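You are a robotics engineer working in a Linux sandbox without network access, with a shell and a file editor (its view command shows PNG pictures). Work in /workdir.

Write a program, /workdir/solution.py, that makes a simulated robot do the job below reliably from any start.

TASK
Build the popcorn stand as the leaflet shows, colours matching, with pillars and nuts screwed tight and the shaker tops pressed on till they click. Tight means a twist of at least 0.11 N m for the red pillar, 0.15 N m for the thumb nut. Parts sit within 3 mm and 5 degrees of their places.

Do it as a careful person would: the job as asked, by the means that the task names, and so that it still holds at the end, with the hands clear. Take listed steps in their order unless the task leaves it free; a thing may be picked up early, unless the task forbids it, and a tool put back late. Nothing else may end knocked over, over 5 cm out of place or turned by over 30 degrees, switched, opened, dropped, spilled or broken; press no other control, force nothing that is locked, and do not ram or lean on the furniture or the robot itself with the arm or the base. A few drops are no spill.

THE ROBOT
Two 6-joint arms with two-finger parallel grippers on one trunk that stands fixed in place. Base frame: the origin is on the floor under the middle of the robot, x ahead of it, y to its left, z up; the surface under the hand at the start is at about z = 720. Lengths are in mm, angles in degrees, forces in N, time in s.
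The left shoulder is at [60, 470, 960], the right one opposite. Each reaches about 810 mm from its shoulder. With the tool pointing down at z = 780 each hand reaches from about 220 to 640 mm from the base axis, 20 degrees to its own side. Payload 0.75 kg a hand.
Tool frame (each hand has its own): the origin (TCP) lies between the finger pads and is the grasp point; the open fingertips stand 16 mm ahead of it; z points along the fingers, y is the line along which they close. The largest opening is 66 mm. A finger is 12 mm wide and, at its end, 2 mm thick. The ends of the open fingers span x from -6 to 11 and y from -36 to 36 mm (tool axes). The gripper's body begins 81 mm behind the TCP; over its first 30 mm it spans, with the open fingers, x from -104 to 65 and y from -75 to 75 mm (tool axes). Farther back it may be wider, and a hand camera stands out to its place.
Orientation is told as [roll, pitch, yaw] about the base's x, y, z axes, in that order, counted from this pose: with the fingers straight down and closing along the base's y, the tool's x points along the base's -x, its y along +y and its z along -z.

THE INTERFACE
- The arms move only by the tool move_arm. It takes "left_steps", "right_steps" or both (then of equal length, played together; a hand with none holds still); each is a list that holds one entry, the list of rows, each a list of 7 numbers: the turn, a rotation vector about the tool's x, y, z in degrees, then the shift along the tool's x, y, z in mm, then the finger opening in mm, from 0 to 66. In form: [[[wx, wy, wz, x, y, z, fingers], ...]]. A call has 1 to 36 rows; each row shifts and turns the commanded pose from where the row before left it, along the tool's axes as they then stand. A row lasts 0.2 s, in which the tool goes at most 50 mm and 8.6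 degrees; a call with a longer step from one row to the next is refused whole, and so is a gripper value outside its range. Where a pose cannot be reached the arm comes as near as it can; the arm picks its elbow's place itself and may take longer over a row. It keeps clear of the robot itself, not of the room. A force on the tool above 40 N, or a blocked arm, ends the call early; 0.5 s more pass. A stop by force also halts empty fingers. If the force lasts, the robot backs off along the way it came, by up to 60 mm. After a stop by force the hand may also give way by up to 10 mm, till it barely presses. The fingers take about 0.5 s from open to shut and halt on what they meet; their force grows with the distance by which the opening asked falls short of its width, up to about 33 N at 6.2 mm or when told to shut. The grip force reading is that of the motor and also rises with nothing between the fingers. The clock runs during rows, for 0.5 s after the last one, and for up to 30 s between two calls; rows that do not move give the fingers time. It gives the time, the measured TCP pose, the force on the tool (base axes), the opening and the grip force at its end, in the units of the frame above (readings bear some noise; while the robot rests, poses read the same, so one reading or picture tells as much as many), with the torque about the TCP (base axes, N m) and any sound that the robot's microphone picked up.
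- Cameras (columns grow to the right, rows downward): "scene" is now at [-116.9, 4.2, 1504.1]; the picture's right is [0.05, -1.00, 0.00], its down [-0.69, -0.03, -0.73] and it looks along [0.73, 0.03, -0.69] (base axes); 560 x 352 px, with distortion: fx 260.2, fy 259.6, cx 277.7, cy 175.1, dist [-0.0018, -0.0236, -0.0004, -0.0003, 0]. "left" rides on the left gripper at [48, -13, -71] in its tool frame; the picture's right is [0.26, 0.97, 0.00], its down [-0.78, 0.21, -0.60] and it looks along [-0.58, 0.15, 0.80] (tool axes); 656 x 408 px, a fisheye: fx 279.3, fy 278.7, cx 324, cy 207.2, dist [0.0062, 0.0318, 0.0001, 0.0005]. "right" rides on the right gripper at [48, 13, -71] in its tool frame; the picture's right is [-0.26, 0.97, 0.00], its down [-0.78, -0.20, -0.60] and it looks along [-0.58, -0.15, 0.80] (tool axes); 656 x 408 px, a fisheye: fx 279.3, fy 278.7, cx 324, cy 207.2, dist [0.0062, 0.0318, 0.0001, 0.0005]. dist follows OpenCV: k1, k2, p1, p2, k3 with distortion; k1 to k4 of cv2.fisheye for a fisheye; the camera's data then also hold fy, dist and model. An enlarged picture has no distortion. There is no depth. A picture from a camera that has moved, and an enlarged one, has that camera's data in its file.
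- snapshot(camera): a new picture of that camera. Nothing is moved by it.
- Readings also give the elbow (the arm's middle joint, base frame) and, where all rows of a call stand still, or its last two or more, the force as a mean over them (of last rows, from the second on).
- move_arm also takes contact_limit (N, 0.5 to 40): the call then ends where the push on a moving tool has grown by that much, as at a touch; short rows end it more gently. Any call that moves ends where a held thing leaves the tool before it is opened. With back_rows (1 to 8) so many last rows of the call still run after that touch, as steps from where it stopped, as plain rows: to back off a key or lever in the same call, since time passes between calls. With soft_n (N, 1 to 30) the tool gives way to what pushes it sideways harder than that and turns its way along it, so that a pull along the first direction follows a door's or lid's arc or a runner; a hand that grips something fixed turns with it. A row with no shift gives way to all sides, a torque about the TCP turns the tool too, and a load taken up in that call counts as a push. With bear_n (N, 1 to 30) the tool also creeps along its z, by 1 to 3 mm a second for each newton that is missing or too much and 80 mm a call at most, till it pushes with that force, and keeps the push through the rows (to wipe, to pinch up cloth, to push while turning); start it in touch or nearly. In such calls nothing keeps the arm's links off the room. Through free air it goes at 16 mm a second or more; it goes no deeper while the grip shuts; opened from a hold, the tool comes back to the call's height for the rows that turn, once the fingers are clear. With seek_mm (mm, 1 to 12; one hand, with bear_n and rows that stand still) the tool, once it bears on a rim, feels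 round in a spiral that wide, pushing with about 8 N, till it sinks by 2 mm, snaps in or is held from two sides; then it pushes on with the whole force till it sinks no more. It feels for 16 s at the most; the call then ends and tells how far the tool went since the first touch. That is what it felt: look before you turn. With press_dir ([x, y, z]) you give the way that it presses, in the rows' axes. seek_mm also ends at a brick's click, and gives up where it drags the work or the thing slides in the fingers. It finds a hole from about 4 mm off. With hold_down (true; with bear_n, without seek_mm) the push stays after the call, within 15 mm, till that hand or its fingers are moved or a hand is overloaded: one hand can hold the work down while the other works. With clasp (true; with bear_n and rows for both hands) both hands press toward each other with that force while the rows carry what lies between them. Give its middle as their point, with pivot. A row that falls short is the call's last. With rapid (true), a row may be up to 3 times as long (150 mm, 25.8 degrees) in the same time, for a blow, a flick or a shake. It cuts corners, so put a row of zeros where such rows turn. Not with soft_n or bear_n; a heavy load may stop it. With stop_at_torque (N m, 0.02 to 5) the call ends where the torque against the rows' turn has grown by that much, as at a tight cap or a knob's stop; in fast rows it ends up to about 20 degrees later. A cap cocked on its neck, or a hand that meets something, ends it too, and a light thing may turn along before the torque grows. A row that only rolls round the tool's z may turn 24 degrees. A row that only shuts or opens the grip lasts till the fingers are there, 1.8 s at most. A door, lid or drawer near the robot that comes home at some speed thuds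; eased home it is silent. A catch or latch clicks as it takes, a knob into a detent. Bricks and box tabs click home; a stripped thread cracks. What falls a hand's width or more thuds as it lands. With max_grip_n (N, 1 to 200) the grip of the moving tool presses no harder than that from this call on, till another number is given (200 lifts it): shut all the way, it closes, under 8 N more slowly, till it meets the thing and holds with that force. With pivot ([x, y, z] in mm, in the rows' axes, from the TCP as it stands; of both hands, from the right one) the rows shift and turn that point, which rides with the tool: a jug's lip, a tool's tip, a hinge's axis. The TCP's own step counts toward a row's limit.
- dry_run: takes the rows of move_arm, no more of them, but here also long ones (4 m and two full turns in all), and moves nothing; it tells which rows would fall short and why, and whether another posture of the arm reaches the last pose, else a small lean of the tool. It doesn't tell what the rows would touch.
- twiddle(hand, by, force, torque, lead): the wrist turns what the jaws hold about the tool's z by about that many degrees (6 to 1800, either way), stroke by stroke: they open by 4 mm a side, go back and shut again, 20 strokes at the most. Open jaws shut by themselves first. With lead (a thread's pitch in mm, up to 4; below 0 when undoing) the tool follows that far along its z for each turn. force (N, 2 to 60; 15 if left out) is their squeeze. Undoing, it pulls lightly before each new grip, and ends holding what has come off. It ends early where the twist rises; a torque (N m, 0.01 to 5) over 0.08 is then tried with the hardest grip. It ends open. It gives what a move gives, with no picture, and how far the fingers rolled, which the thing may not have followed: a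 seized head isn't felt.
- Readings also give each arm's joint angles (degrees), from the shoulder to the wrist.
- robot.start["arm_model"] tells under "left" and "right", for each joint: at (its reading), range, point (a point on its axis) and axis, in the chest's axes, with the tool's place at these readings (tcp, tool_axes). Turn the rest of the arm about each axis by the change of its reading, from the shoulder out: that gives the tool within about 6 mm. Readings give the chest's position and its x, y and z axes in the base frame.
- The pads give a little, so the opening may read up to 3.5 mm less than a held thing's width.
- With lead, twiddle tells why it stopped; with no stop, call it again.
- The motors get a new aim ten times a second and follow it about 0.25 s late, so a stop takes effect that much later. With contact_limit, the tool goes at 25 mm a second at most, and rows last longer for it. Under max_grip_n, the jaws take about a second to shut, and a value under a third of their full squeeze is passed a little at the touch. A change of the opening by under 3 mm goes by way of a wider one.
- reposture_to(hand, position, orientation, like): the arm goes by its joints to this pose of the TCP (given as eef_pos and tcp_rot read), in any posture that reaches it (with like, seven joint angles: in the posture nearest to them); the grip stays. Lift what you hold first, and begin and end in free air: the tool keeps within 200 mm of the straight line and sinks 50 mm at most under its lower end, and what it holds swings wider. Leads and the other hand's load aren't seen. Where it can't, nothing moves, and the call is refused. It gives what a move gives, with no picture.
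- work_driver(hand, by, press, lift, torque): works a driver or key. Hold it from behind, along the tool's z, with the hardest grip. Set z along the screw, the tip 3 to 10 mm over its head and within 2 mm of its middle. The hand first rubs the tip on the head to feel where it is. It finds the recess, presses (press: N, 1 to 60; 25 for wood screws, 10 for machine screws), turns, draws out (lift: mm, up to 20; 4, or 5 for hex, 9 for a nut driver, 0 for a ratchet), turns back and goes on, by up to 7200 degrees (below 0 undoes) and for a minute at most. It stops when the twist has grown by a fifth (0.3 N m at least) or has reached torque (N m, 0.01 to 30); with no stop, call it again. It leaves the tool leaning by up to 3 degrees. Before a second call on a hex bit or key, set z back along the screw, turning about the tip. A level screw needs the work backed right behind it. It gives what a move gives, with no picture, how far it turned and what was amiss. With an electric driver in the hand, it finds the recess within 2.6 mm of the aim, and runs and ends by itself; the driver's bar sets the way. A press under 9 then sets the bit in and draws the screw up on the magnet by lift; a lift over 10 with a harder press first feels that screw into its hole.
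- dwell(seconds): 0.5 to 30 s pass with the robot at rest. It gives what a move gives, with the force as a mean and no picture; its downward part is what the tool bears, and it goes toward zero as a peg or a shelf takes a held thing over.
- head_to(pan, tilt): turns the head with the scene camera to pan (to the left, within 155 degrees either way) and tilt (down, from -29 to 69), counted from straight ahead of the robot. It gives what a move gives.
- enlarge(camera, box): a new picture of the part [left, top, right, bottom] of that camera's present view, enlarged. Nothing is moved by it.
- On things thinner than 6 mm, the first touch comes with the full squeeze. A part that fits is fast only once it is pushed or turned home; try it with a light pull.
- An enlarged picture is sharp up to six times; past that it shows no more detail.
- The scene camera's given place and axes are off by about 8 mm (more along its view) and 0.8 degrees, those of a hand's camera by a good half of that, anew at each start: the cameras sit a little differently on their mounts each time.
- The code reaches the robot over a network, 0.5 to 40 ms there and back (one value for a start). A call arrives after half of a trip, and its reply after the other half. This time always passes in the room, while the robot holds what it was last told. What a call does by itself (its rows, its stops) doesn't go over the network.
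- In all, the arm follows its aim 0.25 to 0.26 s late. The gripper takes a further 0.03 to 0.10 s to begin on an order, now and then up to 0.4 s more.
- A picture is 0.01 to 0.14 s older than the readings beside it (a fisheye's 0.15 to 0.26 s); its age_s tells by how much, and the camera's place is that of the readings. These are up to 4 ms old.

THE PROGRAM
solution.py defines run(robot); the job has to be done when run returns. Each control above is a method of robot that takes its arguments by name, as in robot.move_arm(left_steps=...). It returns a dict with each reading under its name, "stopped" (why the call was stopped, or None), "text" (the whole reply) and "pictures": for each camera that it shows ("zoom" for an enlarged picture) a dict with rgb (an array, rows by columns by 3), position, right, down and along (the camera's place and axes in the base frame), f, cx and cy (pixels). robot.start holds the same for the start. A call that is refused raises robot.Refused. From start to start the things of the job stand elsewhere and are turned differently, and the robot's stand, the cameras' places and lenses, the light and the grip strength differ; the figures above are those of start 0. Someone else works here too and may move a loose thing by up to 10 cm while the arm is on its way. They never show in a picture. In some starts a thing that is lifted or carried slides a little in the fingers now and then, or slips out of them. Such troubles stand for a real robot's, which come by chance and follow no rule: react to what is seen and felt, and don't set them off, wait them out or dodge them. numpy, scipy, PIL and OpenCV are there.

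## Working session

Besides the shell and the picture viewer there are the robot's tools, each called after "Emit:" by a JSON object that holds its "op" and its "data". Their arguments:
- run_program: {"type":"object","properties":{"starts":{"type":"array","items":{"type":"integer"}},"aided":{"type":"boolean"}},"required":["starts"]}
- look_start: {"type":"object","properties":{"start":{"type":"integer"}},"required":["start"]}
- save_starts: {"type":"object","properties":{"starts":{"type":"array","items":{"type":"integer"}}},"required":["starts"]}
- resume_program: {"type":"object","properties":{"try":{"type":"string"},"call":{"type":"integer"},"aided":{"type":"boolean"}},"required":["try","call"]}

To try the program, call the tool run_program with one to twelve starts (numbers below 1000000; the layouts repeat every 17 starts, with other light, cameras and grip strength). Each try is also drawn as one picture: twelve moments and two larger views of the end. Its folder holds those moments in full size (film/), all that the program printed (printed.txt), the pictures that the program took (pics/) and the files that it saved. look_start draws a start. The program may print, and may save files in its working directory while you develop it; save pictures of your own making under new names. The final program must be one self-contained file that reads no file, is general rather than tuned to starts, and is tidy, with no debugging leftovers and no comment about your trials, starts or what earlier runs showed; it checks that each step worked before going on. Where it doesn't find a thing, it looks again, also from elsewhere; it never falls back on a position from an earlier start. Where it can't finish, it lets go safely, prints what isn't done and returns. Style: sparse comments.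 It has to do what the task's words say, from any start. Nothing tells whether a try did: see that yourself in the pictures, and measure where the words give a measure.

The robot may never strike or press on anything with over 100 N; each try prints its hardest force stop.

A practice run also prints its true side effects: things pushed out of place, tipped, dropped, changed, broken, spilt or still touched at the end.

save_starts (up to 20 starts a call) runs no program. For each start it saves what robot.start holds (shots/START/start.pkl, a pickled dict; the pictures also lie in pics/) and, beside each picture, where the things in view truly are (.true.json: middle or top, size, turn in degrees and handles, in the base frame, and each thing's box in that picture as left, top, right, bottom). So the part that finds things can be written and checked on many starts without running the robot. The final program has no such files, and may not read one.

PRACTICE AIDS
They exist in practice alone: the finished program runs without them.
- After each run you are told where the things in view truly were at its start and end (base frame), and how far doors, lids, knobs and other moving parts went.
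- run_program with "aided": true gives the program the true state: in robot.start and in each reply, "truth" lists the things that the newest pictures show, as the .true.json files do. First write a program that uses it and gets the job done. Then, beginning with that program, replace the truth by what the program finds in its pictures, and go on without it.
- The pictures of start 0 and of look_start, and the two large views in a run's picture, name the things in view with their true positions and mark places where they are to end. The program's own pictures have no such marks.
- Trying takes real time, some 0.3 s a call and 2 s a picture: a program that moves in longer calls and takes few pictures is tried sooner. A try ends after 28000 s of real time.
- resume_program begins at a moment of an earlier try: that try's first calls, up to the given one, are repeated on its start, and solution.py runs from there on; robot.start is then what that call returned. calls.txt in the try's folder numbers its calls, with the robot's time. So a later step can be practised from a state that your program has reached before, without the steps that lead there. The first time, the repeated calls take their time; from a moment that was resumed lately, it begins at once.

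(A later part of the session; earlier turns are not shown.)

```bash
cd /workdir; cat src/e_handle.py
```

```text
# ---------------------------------------------------------------- handling

SEEN = 0.42


class Handler(Planner):
    """Looks at things, takes them and puts them down."""

    def __init__(self, robot):
        super().__init__([Arm(robot, 'left'), Arm(robot, 'right')])
        self.robot = robot
        self.scene_error = np.zeros(6)
        self.parts = {thing.name: thing for thing in round_parts()}
        self.sure, self.takers = set(), {}

    def go(self, arm, q, margin=28.0):
        self.park(self.arms[arm is self.left])
        self.travel(arm, q, margin)

    def travel(self, arm, q, margin=28.0):
        if arm.adrift or (abs(arm.lag()) - FRICTION).max() > 1:
            arm.anchor()
        self.move(arm, self.route(arm, q, margin))

    def move(self, arm, path):
        last = path[-2] if len(path) > 1 else arm.q
        if not arm.follow(np.vstack([path[:-1], 0.3 * last + 0.7 * path[-1], path[-1]])):
            raise Setback(arm.stopped)

    @staticmethod
    def rest_place(arm):
        return vec(250, 430 * arm.sign, 1080)

    def parked(self, arm):
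        return norm(arm.p - self.rest_place(arm)) < 40

    def park(self, arm):
        if not self.parked(arm):
            self.travel(arm, arm.inverse(self.rest_place(arm), DOWN))

    def look(self, arm):
        """A picture of the hand camera, taken when the arm has come to rest."""
        for _ in range(4):
            before = arm.raw
            arm.send([arm.aim])
            if abs(arm.raw - before).max() < 0.15:
                break
        view = hand_view(arm, self.robot.snapshot(camera=arm.side)['pictures'][arm.side])
        log_view(view, arm)
        return view

    def look_at(self, arm, target, count, distance, slant=0):
        """Yields pictures of a place from above, each from another side."""
        q, eyes = self.viewpoints(arm, target, distance, distance + 90, 0.4, 25)
        ways = unit(eyes - target)
        cost = abs(between(ways, Z) - slant) / 20 + norm(eyes - target) / 60
        for _ in range(count):
            i = (cost + abs(q - arm.q).max(1) / 90).argmin()
            self.go(arm, q[i])
            yield self.look(arm)
            cost += np.maximum(30 - between(ways, ways[i]), 0) / 5

    def survey(self):
        """A view of the whole table from the scene camera."""
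        for arm in self.arms:
            self.park(arm)
        self.robot.head_to(pan=0, tilt=45)
        self.robot.dwell(seconds=0.5)

        def view(picture):
            return View(picture, picture['position'] + self.scene_error[:3],
                        rot(self.scene_error[3:]) @ camera_axes(picture))

        def starts(values, size, limit):
            low, high = max(values.min(), 0), min(values.max(), limit)
            return np.linspace(low, high - size, int((high - low) / (0.92 * size)) + 1)

        whole = view(self.robot.snapshot(camera='scene')['pictures']['scene'])
        u, v = whole.project(grid(*np.linspace(*AREA, 20).T, [TABLE, TABLE + 90])).T
        high = int(0.55 * np.ptp(v))
        wide, zooms = int(1.6 * high), []
        for top in starts(v, high, whole.mask.shape[0]):
            for left in starts(u[abs(v - top - high / 2) < high / 2], wide, whole.mask.shape[1]):
                box = [int(left), int(top), int(left) + wide, int(top) + high]
                zooms.append(view(self.robot.enlarge(camera='scene', box=box)['pictures']['zoom']))
        top = overhead(zooms)
        log_view(top, None)
        return top

    def nearest_arm(self, place):
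        return self.left if place[1] > 0 else self.right

    def lose(self, thing):
        self.parts[thing.name] = thing
        self.things.pop(thing.name, None)
        self.sure.discard(thing.name)

    def assembly(self, thing):
        """A thing as one shape with all that is mounted on it, and the things round it."""
        riders = sorted(self.mounted) if thing.shape is BASE else []
        known = self.others(thing.name, *riders)
        if not riders:
            return thing, known
        parts = [part.within(thing.p, thing.R) for part in (thing, *map(self.things.get, riders))]
        return Thing(thing.name, Stack(parts), thing.p, thing.R), known

    def spot(self, views, name, centre=None, reach=0):
        """Searches pictures for a part and notes it; tells whether it was there."""
        thing = self.things.get(name) or self.parts[name]
        whole, known = self.assembly(thing)
        area = AREA if centre is None else (centre[:2] - reach, centre[:2] + reach)
        found, score = thing, 0
        if name in self.things:
            found, score = self.refit(views, thing, leeway(thing, known, 4), 150)
            score *= max(may_be(found, view) * min(2 * shown(found, view, known), 1) for view in views)
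        if score < 0.75:
            find = find_round if isinstance(thing.shape, Round) else find_flat
            found, score = max((found, score), find(views, whole, known, area), key=lambda f: f[1])
        found = thing.at(found.p, found.R)
        log_spot(self, views, thing, known, area, found, score)
        there = score > (0.55 if thing.shape is BASE or thing.shape is NUT and reach else SEEN)
        if there:
            self.note(found)
        return there

    def loose(self, *but):
        return [thing for thing in self.others(*self.begun, *but) if isinstance(thing.shape, Round)]

    def missing(self, view, things):
        """Loses those of the things that a picture should show and does not; tells if there were any."""
        count = len(self.things)
        for thing in things:
            if shown(thing, view, self.others(thing.name) + self.loads()) > 0.7:
                if not self.spot([view], thing.name, thing.middle, 24):
                    self.lose(thing)
        return len(self.things) < count

    def catch_up(self):
        """Looks over the whole table for the loose parts, which someone may have moved."""
        top = self.survey()
        self.missing(top, self.loose())
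        for part in round_parts():
            if part.name not in {*self.things, *self.begun, *(load.name for load in self.loads())}:
                self.spot([top], part.name)
        return top

    def disturbed(self, view, thing):
        """Tells whether a neighbour of a thing has been moved, and if so finds it."""
        near = [other for other in self.loose(thing.name) if norm(other.middle - thing.middle) < 190]
        if moved := self.missing(view, near):
            self.catch_up()
        return moved and any(old.name not in self.things
                             or norm(self.things[old.name].middle - old.middle) > 10 for old in near)

    def expect_calm(self, arm, view, thing):
        q = arm.q
        if self.disturbed(view, thing):
            raise Setback(f'something near the {thing.name} has been moved')
        if self.parked(arm):
            self.go(arm, q)

    def loads(self):
        return [arm.held.moved(arm.p, arm.R) for arm in self.arms if arm.held]

    def inspect(self, name, reach=24, count=1):
        """Takes a close look at a part where it was last, and at its neighbours."""
        thing = self.things.get(name) or self.parts[name]
        arm = self.nearest_arm(thing.middle)
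        views = list(self.look_at(arm, thing.middle, count, 170 + reach + thing.shape.size / 2,
                                  28 if thing.shape in (TUB, SHAKER) else 0))
        if not self.spot(views, name, thing.middle, reach):
            self.lose(thing)
            return False
        self.sure.add(name)
        self.disturbed(views[0], thing)
        return True

    def locate(self, name):
        """Makes sure where a part is, looking ever farther afield."""
        if name in self.sure or name in self.things and self.inspect(name):
            return self.things[name]
        if self.parts[name].p.any() and self.inspect(name, 130, 2) and self.inspect(name):
            return self.things[name]
        if self.spot([self.catch_up()], name) and self.inspect(name):
            return self.things[name]
        places = grid((720, 540, 340), (420, 250, 50, -150, -330, -490), [TABLE])
        side = 1 if self.parts[name].shape in (PILLAR, NUT, SIGN, RACK) else -1
        for place in sorted(places, key=lambda place: side * place[1] < 0):
            with suppress(Setback):
                views = list(self.look_at(self.nearest_arm(place), place, 1, 290))
                if self.spot(views, name, place, 150) and self.inspect(name, count=2):
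                    return self.things[name]
        raise Setback(f'the {name} is nowhere to be seen')

    def refit(self, views, thing, spread, tries=120, **options):
        """Fits a thing anew where it is thought to be."""
        whole, known = self.assembly(thing) if tries else (thing, self.others(thing.name))
        known = [other for other in known + self.loads() if other.name not in (thing.name, *FLOORS)]
        found, score = fit(whole, views, spread, known, tries=tries, **options)
        log_fit(self, views, thing, spread, known, dict(options, tries=tries), thing.at(found.p, found.R), score)
        return thing.at(found.p, found.R), score

    def check_hold(self, arm, view, doubt=0.5):
        """Measures how the part lies in the fingers, allowing for a slide."""
        thing = arm.grasp.held.moved(arm.p, arm.R)
        rock = 3 if thing.shape in (RACK, TUB) else 0.4
        options = dict(frame=arm.R, pivot=arm.p + 8 * arm.R[:, 2])
        found, score = self.refit([view], thing, doubt * vec(1.2, 0.7, 1.2, rock, 2, rock), **options)
        slid = False
        if score < 0.8:
            other, better = self.refit([view], thing, (3, 0.7, 5, rock, 15, rock), 600, **options)
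            if slid := better > score + 0.1:
                found, score = other, better
        if score < 0.35:
            raise Setback(f'the {thing.name} is not in the hand as it should be')
        arm.held = found.within(arm.p, arm.R)
        if slid or doubt == 1:
            arm.grasp = arm.grasp._replace(held=arm.held)

    def grip(self, way):
        """Goes to a thing, looks at it on the way in, and shuts the fingers on it."""
        _, arm, grasp, thing = way
        p, R = tool_pose(grasp.held, thing.p, thing.R)
        arm.opening, views = OPEN, []
        self.go(arm, arm.inverse(p - 65 * R[:, 2], R, 12))
        for back, shift in ((30, 4), (0, 2)):
            views.append(self.look(arm))
            spread = leeway(thing, self.others(), shift)
            found, _ = self.refit(views, thing, spread)
            if likeness(found, views[-1:], self.others(thing.name, *FLOORS)) < 0.3:
                self.lose(thing)
                raise Setback(f'the {thing.name} is no longer where it was')
            level = spread[3] <= 1 and thing.shape is not SIGN and found.tilt < 5
            thing = found.at(found.p, swing(found.R[:, 2], Z) @ found.R) if level else found
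            p, R = tool_pose(grasp.held, thing.p, thing.R)
            if back:
                self.expect_calm(arm, views[0], thing)
                arm.slide(p - back * R[:, 2], R, 15)
                arm.settle(p - back * R[:, 2], R, 2, height=4, turn=2)
                if norm(p - back * R[:, 2] - arm.p) > 7:
                    raise Setback(f'the hand does not get to the {thing.name}')
        self.note(thing)
        self.sure.discard(thing.name)
        if isinstance(thing.shape, Round):
            p = p + Z * max(2.2 - self.headroom(arm, p[None], R[None], grasp)[0], 0)
        arm.fingers(grasp.opening, max_grip_n=grasp.force)
        if not arm.slide(p + Z, R, 8):
            raise Setback(arm.stopped)
        arm.settle(p, R, 0.8, height=1.0, turn=1.5)
        if norm(arm.p - p) > 5:
            raise Setback(f'the fingers did not get round the {thing.name}')
        arm.fingers(0)
        if not -5 < arm.width - grasp.width < 3.5:
            arm.fingers(grasp.opening)
            raise Setback(f'the fingers did not shut on the {thing.name}')
        held = thing.within(arm.p, arm.R)
        arm.held = grasp.held.at(grasp.held.p + (held.middle - grasp.held.middle) * [1, 0, 1])
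        arm.grasp = grasp._replace(held=arm.held, width=arm.width)
        arm.slipped = False
        self.lose(thing)

    def take(self, way):
        self.grip(way)
        self.lift(way.arm)
        self.check_hold(way.arm, self.look(way.arm), 1)

    def lift(self, arm):
        rise = np.outer([2, 5, 9, 14, 20, 28, 38, 50], Z)
        self.move(arm, arm.inverse(arm.p + rise, np.tile(arm.R, (len(rise), 1, 1)), 12))

    def still_holds(self, arm):
        return not arm.slipped and abs(arm.width - arm.grasp.width) < 8

    def release(self, arm, opening=None):
        """Opens the hand, notes where the part is, and backs away."""
        thing = arm.held.moved(arm.p, arm.R)
        arm.let_go(opening or arm.grasp.opening)
        arm.held = None
        self.note(thing)
        self.withdraw(arm)
        return thing

    def withdraw(self, arm):
        back = np.outer([4, 10, 20, 35, 55], -arm.R[:, 2])
        self.move(arm, arm.inverse(arm.p + back, np.tile(arm.R, (len(back), 1, 1)), 12))

    def put(self, arm, thing):
        """Sets the held thing down in the given pose, after a look at the place."""
        p, R = tool_pose(arm.held, thing.p, thing.R)
        self.go(arm, arm.rise(arm.inverse(p, R, 12), p[2] + 95)[-1])
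        view = self.look(arm)
        with suppress(Setback):
            self.check_hold(arm, view)
        self.expect_calm(arm, view, thing)
        p, R = tool_pose(arm.held, thing.p, thing.R)
        self.go(arm, arm.inverse(p + 20 * Z, R, 12))
        arm.slide(p + 4 * Z, R, 6)
        arm.lower(p - 2 * Z, R, push=4.5)
        self.release(arm)

    def set_aside(self, arm, taker):
        """Puts the held thing down at a free place, standing if possible, or back where it was."""
        held, grasp = arm.held, arm.grasp._replace(held=arm.held)
        turns = [] if held.shape is RACK else [*rests(held.shape), (arm.R @ held.R, range(0, 360, 30))]
        ways = (self.way_to_put(arm, grasp, user, *turn) for turn in turns for user in (taker, arm))
        self.put(arm, next((way.thing for way in ways if way), self.parts[held.name]))

    def shift(self, name, taker, waiting=()):
        """Moves a part to a handier place, or else first whatever is in its way."""
        thing = self.locate(name)
        way = None if thing.shape is RACK else self.way_to_shift(thing, taker)
        log('  shift', name, way and (way[0].arm.side, round(way[0].cost, 1), way[1].thing.middle.round(), round(way[1].thing.tilt)))
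        if way:
            self.take(way[0])
            return self.set_aside(way[0].arm, taker)
        return self.make_room(thing, lambda skip: self.way_to_shift(thing, taker, skip), waiting)

    def make_room(self, thing, possible, waiting=()):
        """Moves away one of the neighbours without which something would be possible."""
        near = [other for other in self.others(thing.name, *waiting)
                if other.name in self.takers and other.name not in self.mounted
                and other.shape is not RACK and norm(other.middle - thing.middle) < 260]
        names = [other.name for other in sorted(near, key=lambda other: other.middle[0])]
        for skip in [*combinations(names, 1), *combinations(names, 2), names]:
            if skip and possible(skip):
                self.keep_out.append(self.things[skip[0]])
                try:
                    return self.shift(skip[0], self.takers[skip[0]], (thing.name, *waiting))
                finally:
                    self.keep_out.pop()
        self.sure.discard(thing.name)
        raise Setback(f'the {thing.name} cannot be reached')

    def fetch(self, name, seat):
        """Brings a part into the hand that mounts it, held as is needed for that."""
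        arm = self.takers[name]

        def ways(skip=()):
            return [way for way in self.ways_to_take([arm], thing, True, skip)
                    if self.way_to_mount(arm, way.grasp, seat)]

        for _ in range(6):
            thing = self.locate(name)
            found = ways()
            if found:
                return self.take(found[0])
            if isinstance(thing.shape, Round):
                self.shift(name, arm)
            else:
                self.make_room(thing, ways)
        raise Setback(f'the {name} cannot be taken')
```

```bash
cd /workdir; cat src/d_plan.py
```

```text
# ---------------------------------------------------------------- planning

Grasp = namedtuple('Grasp', 'held opening width force cost')
Choice = namedtuple('Choice', 'cost arm grasp thing')
WORK_PLACE, WORK_YAW = vec(320, -35), -90.0
FLOORS = ('table', 'left board', 'right board')
# Where a round part can be held across: height, opening, width and a cost.
WAISTS = {PILLAR: [(29, 46, 24, 0)], NUT: [(12, 46, 24, 0)], TOP: [(11, 58, 37, 0)],
          SHAKER: [(37, 58, 37, 0), (59, 58, 34, 3)],
          TUB: [(52, OPEN, 53, 0), (70, OPEN, 56, 1), (16, 56, 46, 3), (7, 51, 44, 5)]}
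HAND_BALLS = np.array([(x, y, -86, 14) for x in (-10, 10) for y in range(-66, 67, 22)] + [
    (56, -15, -81, 19), (35, -10, -88, 13), (-12, 0, -117, 32), (-55, 0, -125, 22),
    (-80, 0, -120, 22), (-100, 0, -114, 22), (0, 0, -160, 40), (0, 0, -200, 45)], float)


def hand_balls(arm, opening, held):
    """The hand and what it holds as rows of x, y, z and radius."""
    heights = (16, 10, 3, -5, -14, -24, -35, -45, -60, -75)
    points = [finger(heights, opening, side, (-1, 0, 1)) for side in (-1, 1)]
    points += [held.cloud] if held else []
    return np.vstack([raised(np.vstack(points), 0), HAND_BALLS * [1, arm.sign, 1, 1]])


def gaps(arm, p, R, opening, things, held=None):
    """For each pose of the tool, how near the hand comes to any of the things."""
    balls = hand_balls(arm, opening, held)
    P = p[:, None] + balls[:, :3] @ np.swapaxes(R, 1, 2)
    gap = np.full(len(p), 80.0)
    for thing in things:
        near = thing.distance(p - 80 * R[..., 2]) < 230
        if near.any():
            gap[near] = np.minimum(gap[near], (thing.distance(P[near]) - balls[:, 3]).min(1))
    return gap


def tool_pose(held, p, R):
    """Where the tool is when the thing that it holds is at (p, R)."""
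    R = R @ held.R.T
    return p - R @ held.p, R


def grasps(thing, final):
    """The ways to hold a thing, best first; final ones are fit for mounting it."""
    shape, ways = thing.shape, []

    def add(place, R, depth, opening, width, cost, force=200, across=PAD_X):
        held = thing.at(np.zeros(3), np.eye(3)).within(place - R @ vec(across, 0, depth), R)
        ways.append(Grasp(held, opening, width, force, cost))

    flips = DOWN @ rz([0, 180])
    depths = {8: 0, 10.5: 0.8} if final else {8: 0, 10.5: 0.8, 13: 4}
    if shape is BASE:
        for x, lean, flip in product((-33, 33), range(-40, 41, 10), flips):
            add(vec(x, POCKET_Y, 14.5 + abs(lean) / 10), rz(90) @ ry(lean) @ flip,
                16, 50, 27, abs(lean) / 12)
    elif shape is RACK:
        for depth, flip in product((12, 13.5), flips):
            add(vec(-33, 0, 4), rz(90) @ flip, depth, 35, 11, 4 * (depth - 12))
    elif shape is SIGN:
        for lean, depth, flip in product((50, 55, 60), (6, 17.8), flips):
            add(vec(0, 35.5, 0), rx(lean - 90) @ rz(90) @ flip, depth, OPEN, 59,
                (lean - 50) / 30 + depth / 6)
        for x, flip in product((-45, 0), flips):
            add(vec(x, 82, 0), rx(-90) @ flip, 8, 30, 4, 5)
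    elif shape is TUB and final:
        for flip in flips:
            add(vec(0, 27.6, 76), rx(-5.4) @ flip, 8, 36, 3, 0, 15)
    else:
        for (height, opening, width, cost), lean, depth in product(
                WAISTS[shape][:1 if final else None], [0] if final else range(-175, 181, 5), depths):
            add(Z * height, ry(lean) @ DOWN, depth, opening, width,
                cost + abs(lean) / 30 + depths[depth], 15 if shape is TUB else 200, PAD_X if lean else 0)
    return sorted(ways, key=lambda grasp: grasp.cost)


def snug(grasp):
    """The same grasp with the fingers opening only a little."""
    return grasp._replace(opening=min(grasp.opening, grasp.width + 12))


def rests(shape):
    """The turns in which a part is put down, the preferred one first."""
    if isinstance(shape, Plate):
        return [(np.eye(3), range(0, 360, 15))]
    return [(np.eye(3), (0,)), (lying(shape, 180), (-30, 0, 30))]


class Planner:
    """Knows where things are and finds poses and paths between them."""

    def __init__(self, arms):
        self.arms = self.left, self.right = arms
        self.things = {}
        self.begun, self.mounted = set(), set()
        self.keep_out, self.due = [], None
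        self.random = np.random.default_rng(0)

    def note(self, *things):
        self.things.update((thing.name, thing) for thing in things)

    def others(self, *names):
        return [thing for name, thing in self.things.items() if name not in names]

    def headroom(self, arm, p, R, grasp):
        """How far the open fingers stay above the table and the boards."""
        return gaps(arm, p, R, grasp.opening, [self.things[name] for name in FLOORS])

    def choose(self, arm, grasp, thing, shifts=np.zeros((1, 3)), costs=0.0, yaws=(0,),
               roll=None, skip=(), rise=15):
        """The best way for the hand to be on a thing, shifted and turned; None if none."""
        spins = np.arange(0, 360, 10) if isinstance(thing.shape, Round) else [0]
        turns = (rz(yaws)[:, None] @ thing.R @ rz(spins)).reshape(-1, 3, 3)
        axes = turns @ grasp.held.R.T
        turns = turns[(axes[:, 2, 2] < -0.3) & (abs(axes[:, 2, 1]) < 0.72)]
        M = np.tile(turns, (len(shifts), 1, 1))
        P = np.repeat(thing.middle + shifts, len(turns), 0) - M @ thing.shape.middle
        p, R = tool_pose(grasp.held, P, M)
        q = arm.inverse(p, R)
        cost = np.repeat(costs + np.zeros(len(shifts)), len(turns)) + grasp.cost
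        cost += 6 * abs(R[:, 2, 1]) + 2 * (1 + R[:, 2, 2]) + ~arm.reaches(q, 6)
        cost += abs(q[:, 5] - arm.q[5]) / 400 if roll is None else abs(q[:, 5] - roll) / 60
        above, behind = arm.inverse(p + rise * Z, R), arm.inverse(p - 45 * R[..., 2], R)
        swerve = np.maximum(abs(above - q), abs(behind - q))[:, [3, 5]].max(1)
        cost += swerve / 30
        fine = np.flatnonzero(arm.reaches(q, 2) & arm.reaches(above) & arm.reaches(behind) & (swerve < 45))
        fine = fine[np.argsort(cost[fine])[:120]]
        if not len(fine):
            return None
        p, R, P, M, cost = p[fine], R[fine], P[fine], M[fine], cost[fine]
        solids, back = self.others(thing.name, *FLOORS, *skip), -R[..., 2]
        gap = np.min([gaps(arm, p + way, R, grasp.opening, solids)
                      for way in (3 * Z, 25 * back, 55 * back, 25 * Z, 55 * Z)], 0)
        low = self.headroom(arm, p, R, grasp)
        own = gaps(arm, -np.outer([0, 8, 16, 25], Z), np.tile(np.eye(3), (4, 1, 1)),
                   grasp.opening, [grasp.held]).min()
        cost += np.maximum(16 - gap, 0) ** 2 / 40
        if arm.held:
            cost[(gap < 1) | (low < -6)] = np.inf
        else:
            cost[(gap < 3) | (low < (-1 if thing.shape is SIGN else 1.2)) | (own < 0.9)] = np.inf
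        i = cost.argmin()
        return Choice(cost[i], arm, grasp, thing.at(P[i], M[i])) if cost[i] < np.inf else None

    def ways_to_take(self, arms, thing, final=False, skip=()):
        ways = [self.choose(arm, grasp, thing, skip=skip)
                for arm in arms for grasp in grasps(thing, final)]
        return sorted(filter(None, ways), key=lambda way: way.cost)

    def way_to_put(self, arm, grasp, taker, turn, yaws=(0,)):
        """The best free place, within easy reach of `taker`, to put a thing down so turned."""
        thing = rested(grasp.held.at(np.zeros(3), turn), 0)
        thing = thing.at(thing.p - thing.middle * [1, 1, 0])
        radius = norm(thing.cloud[:, :2]).max()
        P = grid(range(280, 640, 15), range(-620, 540, 15), [0])
        floors = floor_under(P[:, None] + raised(circle(0, 0, radius + 8, 12), 0), self.others())
        P[:, 2] = floors.max(1)
        room = np.min([other.distance(P + 15 * Z) - radius for other in
                       self.others(thing.name, *FLOORS) + self.keep_out], 0)
        reach, aside = norm((P - taker.origin)[:, :2]), self.things['wall'].distance(P)
        fine = (np.ptp(floors, axis=1) == 0) & (room > 22) & (reach > 250) & (reach < 565)
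        fine &= aside + radius < TABLE_WIDTH - 60
        costs = np.maximum(70 - room, 0) / 20 + abs(reach - 400) / 300 + np.maximum(200 - aside, 0) / 50
        P, costs = P[fine], costs[fine]
        if thing.name == self.due and radius < 15:
            corner = self.things['base'].place(vec(-110 * taker.sign, POCKET_Y, BASE.top))
            P, costs = np.vstack([P, corner]), np.r_[costs, 0]
        return self.choose(arm, grasp, thing, P + 7 * Z * (thing.shape is SIGN), costs, yaws)

    def way_to_shift(self, thing, taker, skip=()):
        """How to take a thing and put it down handier, for `taker` if that can be done at once."""
        takes = self.ways_to_take(self.arms, thing, skip=skip)
        for (turn, yaws), direct in product(rests(thing.shape), (True, False)):
            best = np.inf, None
            for take in takes:
                if take.cost + take.grasp.cost < best[0] - 0.7 and (direct or take.arm is not taker):
                    put = self.way_to_put(take.arm, take.grasp, taker if direct else take.arm, turn, yaws)
                    if put and take.cost + put.cost < best[0]:
                        best = take.cost + put.cost, (take, put)
            if best[1]:
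                return best[1]
        return None

    def way_to_mount(self, arm, grasp, seat):
        under = ['base', 'rack'] + [seat.name.replace('top', 'shaker')]
        return self.choose(arm, snug(grasp), seat, roll=-135 if seat.shape in TIGHT else None,
                           skip=under[:1 if seat.shape is SHAKER else 3], rise=SEATS[seat.name].entry + 22)

    def way_to_drag(self, path):
        """The grip that takes the base farthest along the path, and how many poses that is."""
        poses = np.array([base.p for base in path]), np.array([base.R for base in path])
        options = []
        for way in self.ways_to_take(self.arms, path[0]):
            p, R = tool_pose(way.grasp.held, *poses)
            q = way.arm.inverse(p, R)
            solids = self.others('base', *FLOORS, *self.mounted)
            fine = way.arm.reaches(q, 3) & (gaps(way.arm, p, R, way.grasp.opening, solids) > 10)
            options.append((way, 1 + np.cumprod(fine[1:] & (abs(np.diff(q, axis=0)).max(1) < 20)).sum()))
        options = [option for option in options if option[1] > 1]
        if not options:
            raise Setback('the base cannot be reached')
        return max(options, key=lambda option: option[1] + 5 * (option[1] == len(path)) - option[0].cost)

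    def route(self, arm, goal, margin=28.0):
        """Joint angles that lead up, over everything and down to the goal."""
        (a, A), (b, B) = arm.forward(arm.q), arm.forward(goal)
        solids, balls = self.others(), hand_balls(arm, arm.opening, arm.held)
        hang = max((balls[:, 3] - balls[:, :3] @ R[2]).max() for R in (A, B))
        least = TABLE + 108 + hang if norm((a - b)[:2]) > 50 else min(a[2], b[2])
        best = -np.inf, None
        for higher, inward in product(range(0, 200, 25), (0, 12, 26)):
            up, down = arm.rise(arm.q, least + higher), arm.rise(goal, least + higher)
            over = arm.arc(up[-1], down[-1], -inward * arm.sign)
            path = np.vstack([up, over, down[-2::-1]])
            P, R = arm.forward(path)
            gap = gaps(arm, P, R, max(arm.opening, arm.width), solids, arm.held)
            gap = np.minimum(gap, 95 - arm.bulge(path))
            wanted = np.minimum(norm((P - a)[:, :2]) / 3 + min(gap[0], margin / 2) - 3,
                                norm((P - b)[:, :2]) / 3 + min(gap[-1], margin / 2) - 3)
            spare = (gap - np.minimum(wanted, margin)).min()
            best = max(best, (spare, path[1:]), key=lambda option: option[0])
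            if spare >= 0:
                break
        if best[0] < -8:
            raise Setback('there is no free way for the arm')
        return best[1]

    def viewpoints(self, arm, target, near, far, slant, margin):
        """Random joint angles from which the hand camera sees the target, and its places."""
        random, n, gaze = self.random, 5000, ry(-19) @ Z
        way = unit(random.normal(Z, [slant, slant, 0], (n, 3)))
        R = swing(gaze, -way) @ rot(gaze * random.uniform(-180, 180, (n, 1)))
        eye = target + way * random.uniform(near, far, (n, 1))
        p = eye - R @ (CAMERA * [1, arm.sign, 1])
        q = arm.inverse(p, R)
        fine = arm.reaches(q, 6) & (R[:, 2, 2] < -0.55) & (p[:, 2] > TABLE + 110 + margin) & (p[:, 0] > 250)
        fine[fine] = gaps(arm, p[fine], R[fine], OPEN, self.others(), arm.held) > margin
        if not fine.any():
            raise Setback('no place to look from')
        return q[fine], eye[fine]

    def varied_views(self, arm, target, count):
        """A round of viewpoints that differ as much as they can in every joint."""
        q, _ = self.viewpoints(arm, target, 230, 480, 0.5, 70)
        spaced = q / [12, 15, 25, 25, 25, 70]
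        picked = [norm(spaced - spaced.mean(0)).argmin()]
        while len(picked) < count:
            picked.append(norm(spaced[:, None] - spaced[picked]).min(1).argmax())
        return sorted(q[picked], key=lambda q: q[5])

    def base_path(self):
        """Poses that lead the base out from between the boards, round, and to the work place."""
        base, yaw = self.things['base'], heading(self.things['base'].R[:, 0])
        middle = np.mean([self.things[name].p[1] for name in FLOORS[1:]])
        turn = wrap(WORK_YAW - yaw)
        marks = [(*base.p[:2], yaw), (*WORK_PLACE, yaw + turn)]
        if abs(turn) > 12:
            marks[1:1] = [(362, middle, yaw), (362, middle, yaw + turn)]
        if marks[-2][0] > WORK_PLACE[0] + 20 and abs(middle - WORK_PLACE[1]) > 30:
            marks[-1:-1] = [(WORK_PLACE[0], middle, yaw + turn)]
        path = [base]
        for a, b in zip(np.array(marks), np.array(marks[1:])):
            for x, y, yaw in np.linspace(a, b, int(norm((b - a) / [10, 10, 3.5])) + 2)[1:]:
                path.append(base.at(vec(x, y, base.p[2]), rz(yaw)))
        return path
```

```bash
cd /workdir; cat src/b_shapes.py
```

```text
# ------------------------------------------------------------------ shapes

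def circle(x, y, r, n=32):
    a = np.arange(n) * 2 * np.pi / n
    return np.c_[x + r * np.cos(a), y + r * np.sin(a)]


def oblong(x0, y0, x1, y1, r=0.0):
    corners = [(x1 - r, y1 - r), (x0 + r, y1 - r), (x0 + r, y0 + r), (x1 - r, y0 + r)]
    return np.vstack([np.roll(circle(*corner, r, 16), -4 * i, 0)[:5 if r else 1]
                      for i, corner in enumerate(corners)])


def mirrored(half):
    return np.vstack([half, np.array(half, float)[::-1] * [-1, 1]])


def raised(points, z):
    return np.c_[points, np.full(len(points), float(z))]


def grid(*axes):
    return np.stack(np.meshgrid(*axes, indexing='ij'), -1).reshape(-1, len(axes)).astype(float)


def trace(loops, step):
    """Points and directions along closed polygons."""
    points, ways = [], []
    for loop in loops:
        for a, b in zip(loop, np.roll(loop, -1, 0)):
            n = int(norm(b - a) / step) + 1
            points += [a + (b - a) * (i + 0.5) / n for i in range(n)]
            ways += [unit(b - a)] * n
    return np.array(points), np.array(ways)


def both(a, b):
    """The signed distance to the common part of two shapes at right angles."""
    return np.minimum(np.maximum(a, b), 0) + np.hypot(np.maximum(a, 0), np.maximum(b, 0))


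class Figure:
    """The signed distance to a plane figure whose first loop is the outer one."""

    def __init__(self, loops, grain):
        self.low, self.high, self.grain = loops[0].min(0) - 30, loops[0].max(0) + 30, grain
        inside = np.zeros(np.int32((self.high - self.low) / grain + 2)[::-1], np.uint8)
        cv2.fillPoly(inside, [np.int32((loop - self.low) / grain + 0.5) for loop in loops], 1)
        self.field = grain * (cv2.distanceTransform(1 - inside, cv2.DIST_L2, 0)
                              - cv2.distanceTransform(inside, cv2.DIST_L2, 0) + inside)

    def distance(self, u, v):
        a, b = np.clip(u, self.low[0], self.high[0]), np.clip(v, self.low[1], self.high[1])
        column = np.int32((a - self.low[0]) / self.grain + 0.5)
        row = np.int32((b - self.low[1]) / self.grain + 0.5)
        return self.field[row, column] + np.hypot(u - a, v - b)


class Block:
    """A box, given by two opposite corners, that only has to be kept clear of."""

    def __init__(self, *corners):
        low, high = vec(*corners).reshape(2, 3)
        self.middle, self.half = (low + high) / 2, (high - low) / 2
        self.size = norm(self.half)

    def distance(self, P):
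        x, y, z = np.moveaxis(abs(P - self.middle) - self.half, -1, 0)
        return both(both(x, y), z)


class Plate:
    """A flat part between two heights, with holes and printed marks."""

    def __init__(self, rim, bottom, top, holes=(), marks=(), floor=None, step=4.0):
        self.bottom, self.top, self.floor = bottom, top, floor
        self.whole, self.holed = Figure([rim], 0.5), Figure([rim, *holes], 0.5)
        self.points, self.ways = trace([rim, *holes, *marks], step)
        self.cloud = np.vstack([raised(trace([rim], 14)[0], z) for z in (bottom, top)])
        self.middle = (self.cloud.min(0) + self.cloud.max(0)) / 2
        self.size = norm(self.cloud - self.middle).max()

    def distance(self, P):
        x, y, z = np.moveaxis(P, -1, 0)
        d = both(self.holed.distance(x, y), np.maximum(z - self.top, self.bottom - z))
        if self.floor is None:
            return d
        return np.minimum(d, both(self.whole.distance(x, y),
                                  np.maximum(z - self.floor, self.bottom - z)))

    def outline(self, eye):
        return raised(self.points, self.top if eye[2] > 0 else self.bottom), raised(self.ways, 0)


class Round:
    """A body of revolution.

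    The profile lists (radius, height); rings are its visible circles as (radius,
    height, rounding); sides are the profile's segments that show as straight
    edges; paint is where it bears its colour.
    """

    def __init__(self, profile, rings, sides, paint):
        self.profile, self.rings, self.sides = np.array(profile, float), rings, sides
        self.section = Figure([mirrored(profile)], 0.25)
        self.radius, self.top = self.profile.max(0)
        self.cloud = np.vstack([raised(circle(0, 0, r, 12), z) for r, z in profile])
        self.paint = np.vstack([raised(circle(0, 0, r, 19), z) for r, z in paint])
        self.middle = Z * self.top / 2
        self.size = norm(self.cloud - self.middle).max()

    def distance(self, P):
        return self.section.distance(np.hypot(P[..., 0], P[..., 1]), P[..., 2])

    def outline(self, eye):
        points, ways = [], []
        for r, z, rounding in self.rings:
            out = raised(circle(0, 0, 1, int(min(max(12 + 2 * r, 450 * r / norm(eye)), 64))), 0)
            core = out * (r - rounding) + Z * (z - rounding)
            sight = eye - core
            slope = np.arctan2(-(sight * out).sum(1), sight[:, 2])[:, None]
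            keep = (slope[:, 0] > 0) & (slope[:, 0] < np.pi / 2) | (rounding < 2)
            slope = np.where(slope > 0, np.minimum(slope, np.pi / 2), np.minimum(-slope, 0.8))
            points.append((core + rounding * (out * np.cos(slope) + Z * np.sin(slope)))[keep])
            ways.append(np.cross(Z, out)[keep])
        for i in self.sides:
            (r0, z0), (r1, z1) = self.profile[i:i + 2]
            c = (r0 + (r1 - r0) * (eye[2] - z0) / (z1 - z0)) / (norm(eye[:2]) + 1e-9)
            for sign in (-1, 1) if abs(c) < 1 else ():
                out = rz(heading(eye) + sign * np.degrees(np.arccos(c)))[:, 0]
                a, b = out * r0 + Z * z0, out * r1 + Z * z1
                n = int(norm(np.cross(b - a, unit(eye - a))) * 6 / self.radius) + 1
                points.append(a + np.outer(np.arange(n) + 0.5, b - a) / n)
                ways.append(np.tile(unit(b - a), (n, 1)))
        points, ways = np.vstack(points), np.vstack(ways)
        seen = self.shows(points, eye)
        return points[seen], ways[seen]

    def facing(self, eye):
        """How squarely each spot of paint shows from `eye`."""
        rise = self.distance(self.paint + 4 * unit(eye - self.paint)) / 4
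        return np.clip(4 * rise - 0.5, 0, 1)

    def shows(self, points, eye):
        steps = np.arange(1.5, 2 * self.size, 1.5)[:, None, None]
        return self.distance(points + steps * unit(eye - points)).min(0) > -0.3


class Stack:
    """The shape of several things that stand on one another."""

    def __init__(self, things):
        self.things, self.middle, self.cloud = things, things[0].middle, things[0].cloud

    def outline(self, eye):
        outlines = [thing.outline(eye, [other for other in self.things[1:] if other is not thing])
                    for thing in self.things]
        return [np.vstack(part) for part in zip(*outlines)]


TABLE, TABLE_WIDTH = 720.0, 1200.0
AREA = np.array([[250.0, -650.0], [830.0, 560.0]])
PAD_X = 2.3
POCKETS = {'blue': -66.0, 'yellow': 0.0, 'red': 66.0}
STUDS = {'left': -119.0, 'right': 119.0}
POCKET_Y, STUD_Y, SLOT_Y = -53.0, 22.0, 42.0

BASE = Plate(oblong(-135, -82.5, 135, 82.5, 12), 0, 20, floor=12,
             holes=[circle(x, POCKET_Y, 20) for x in POCKETS.values()])
RACK = Plate(oblong(-133, -38, 133, 54, 12), 0, 8,
             holes=[*(circle(x, 0, 27.35) for x in POCKETS.values()),
                    *(circle(x, 0, 3.9, 12) for x in STUDS.values()),
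                    oblong(-15.65, SLOT_Y - 2.5, 15.65, SLOT_Y + 2.5)])
SIGN = Plate(mirrored([(12.6, 0), (14.6, 2), (14.7, 18), (29.8, 18), (29.8, 50.6),
                       (65, 55), (65, 92)]), -2, 2, marks=[oblong(-62, 57.7, 62, 89.1)], step=3)
BOARD = Plate(oblong(-130, -140, 130, 140, 12), 0, 9)
LEAFLET = Plate(oblong(-210, 0, 210, 297), -30, 0)
PILLAR = Round([(12.5, 0), (12.5, 44.5), (3, 44.5), (3, 62.5)],
               rings=[(12.5, 0, 0), (12.5, 44.5, 0.5), (2.2, 62.5, 0)], sides=[0, 2],
               paint=[(12.5, 8), (12.5, 22), (12.5, 36)])
NUT = Round([(12.5, 0), (12.5, 16), (11.3, 18.8), (8.5, 20)],
            rings=[(12.5, 0, 0), (12.5, 20, 4)], sides=[0],
            paint=[(12.5, 7), (12.5, 14), (7, 20)])
TUB = Round([(21, 0), (29, 85), (27, 85), (19, 3)],
            rings=[(21, 0, 0), (29, 85, 0)], sides=[0],
            paint=[(22.5, 15), (25, 42), (27.5, 70)])
SHAKER = Round([(19, 0), (19, 50), (17.8, 52.8), (15.4, 55), (15.4, 64.5), (13.9, 66)],
               rings=[(19, 0, 0), (19, 19, 0), (19, 41, 0), (19, 54, 4), (15.4, 66, 1.5)], sides=[0, 3],
               paint=[(19, 22), (19, 38)])
TOP = Round([(19, 0), (19, 15), (18, 16)],
            rings=[(19, 0, 0), (19, 16, 1.2)], sides=[0],
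            paint=[(19, 8), (14, 16), (5, 16)])

# The parts in the leaflet's order: place on the base, arm, and the part to aim by.
# A part meets its stud or hole `entry` above its place and sinks freely to `rest` above it.
Seat = namedtuple('Seat', 'place side guide entry rest')
SEATS = {
    **{f'{s} pillar': Seat(vec(x, STUD_Y, 20), s, 'base', 11, 4.2) for s, x in STUDS.items()},
    'rack': Seat(vec(0, STUD_Y, 64.5), 'left', 'base', 18, 0),
    **{f'{s} nut': Seat(vec(x, STUD_Y, 72.5), s, 'rack', 10, 6) for s, x in STUDS.items()},
    'sign': Seat(vec(0, STUD_Y + SLOT_Y, 54.5), 'left', 'rack', 18, 0),
    **{f'{c} tub': Seat(vec(x, STUD_Y, 20), 'right', 'rack', 53, 0) for c, x in POCKETS.items()},
    **{f'{c} shaker': Seat(vec(x, POCKET_Y, 12), 'right', 'base', 8, 0) for c, x in POCKETS.items()},
    **{f'{c} top': Seat(vec(x, POCKET_Y, 68), 'right', f'{c} shaker', 10, 0)
       for c, x in POCKETS.items()}}
TIGHT = {PILLAR: 0.11, NUT: 0.15}


class Thing:
    """A shape at a place."""

    def __init__(self, name, shape, p=np.zeros(3), R=np.eye(3), colour=None):
        self.name, self.shape, self.p, self.R, self.colour = name, shape, p, R, colour

    def at(self, p, R=None):
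        return Thing(self.name, self.shape, p, self.R if R is None else R, self.colour)

    def place(self, local):
        return local @ self.R.T + self.p

    def moved(self, p, R):
        """The thing as seen from outside the frame (p, R) that it is given in."""
        return self.at(p + R @ self.p, R @ self.R)

    def within(self, p, R):
        return self.at((self.p - p) @ R, R.T @ self.R)

    def local(self, P):
        return (P - self.p) @ self.R

    @property
    def middle(self):
        return self.place(self.shape.middle)

    @property
    def cloud(self):
        return self.place(self.shape.cloud)

    @property
    def tilt(self):
        return between(self.R[:, 2], Z)

    def distance(self, P):
        return self.shape.distance(self.local(P))

    def outline(self, eye, others=()):
        """The edges seen from `eye`, as points and directions."""
        points, ways = self.shape.outline(self.local(eye))
        points, ways = self.place(points), ways @ self.R.T
        for other in others:
            rays = unit(eye - points)
            along = ((other.middle - points) * rays).sum(1)
            near = norm(other.middle - points - along[:, None] * rays) < other.shape.size
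            if near.any() and other.shape.size < 170:
                steps = np.arange(-other.shape.size, other.shape.size, 2.5)[:, None]
                steps = np.clip(along[near] + steps, 4, norm(eye - points[near]))
                near[near] = other.distance(points[near] + steps[..., None] * rays[near]).min(0) < 0.8
                points, ways = points[~near], ways[~near]
        return points, ways


def finger(heights, opening, side, across=(-1, 1)):
    """Points on a finger's two faces at these heights of the tool's frame."""
    u, v, z = grid(across, (0, 1), heights).T
    x = np.interp(z, [-45, 16], [0, PAD_X]) + u * np.interp(z, [-75, -45, 16], [22, 29, 6])
    return np.c_[x, side * (opening / 2 + v * np.minimum(2 + 0.38 * (16 - z), 25)), z]
```

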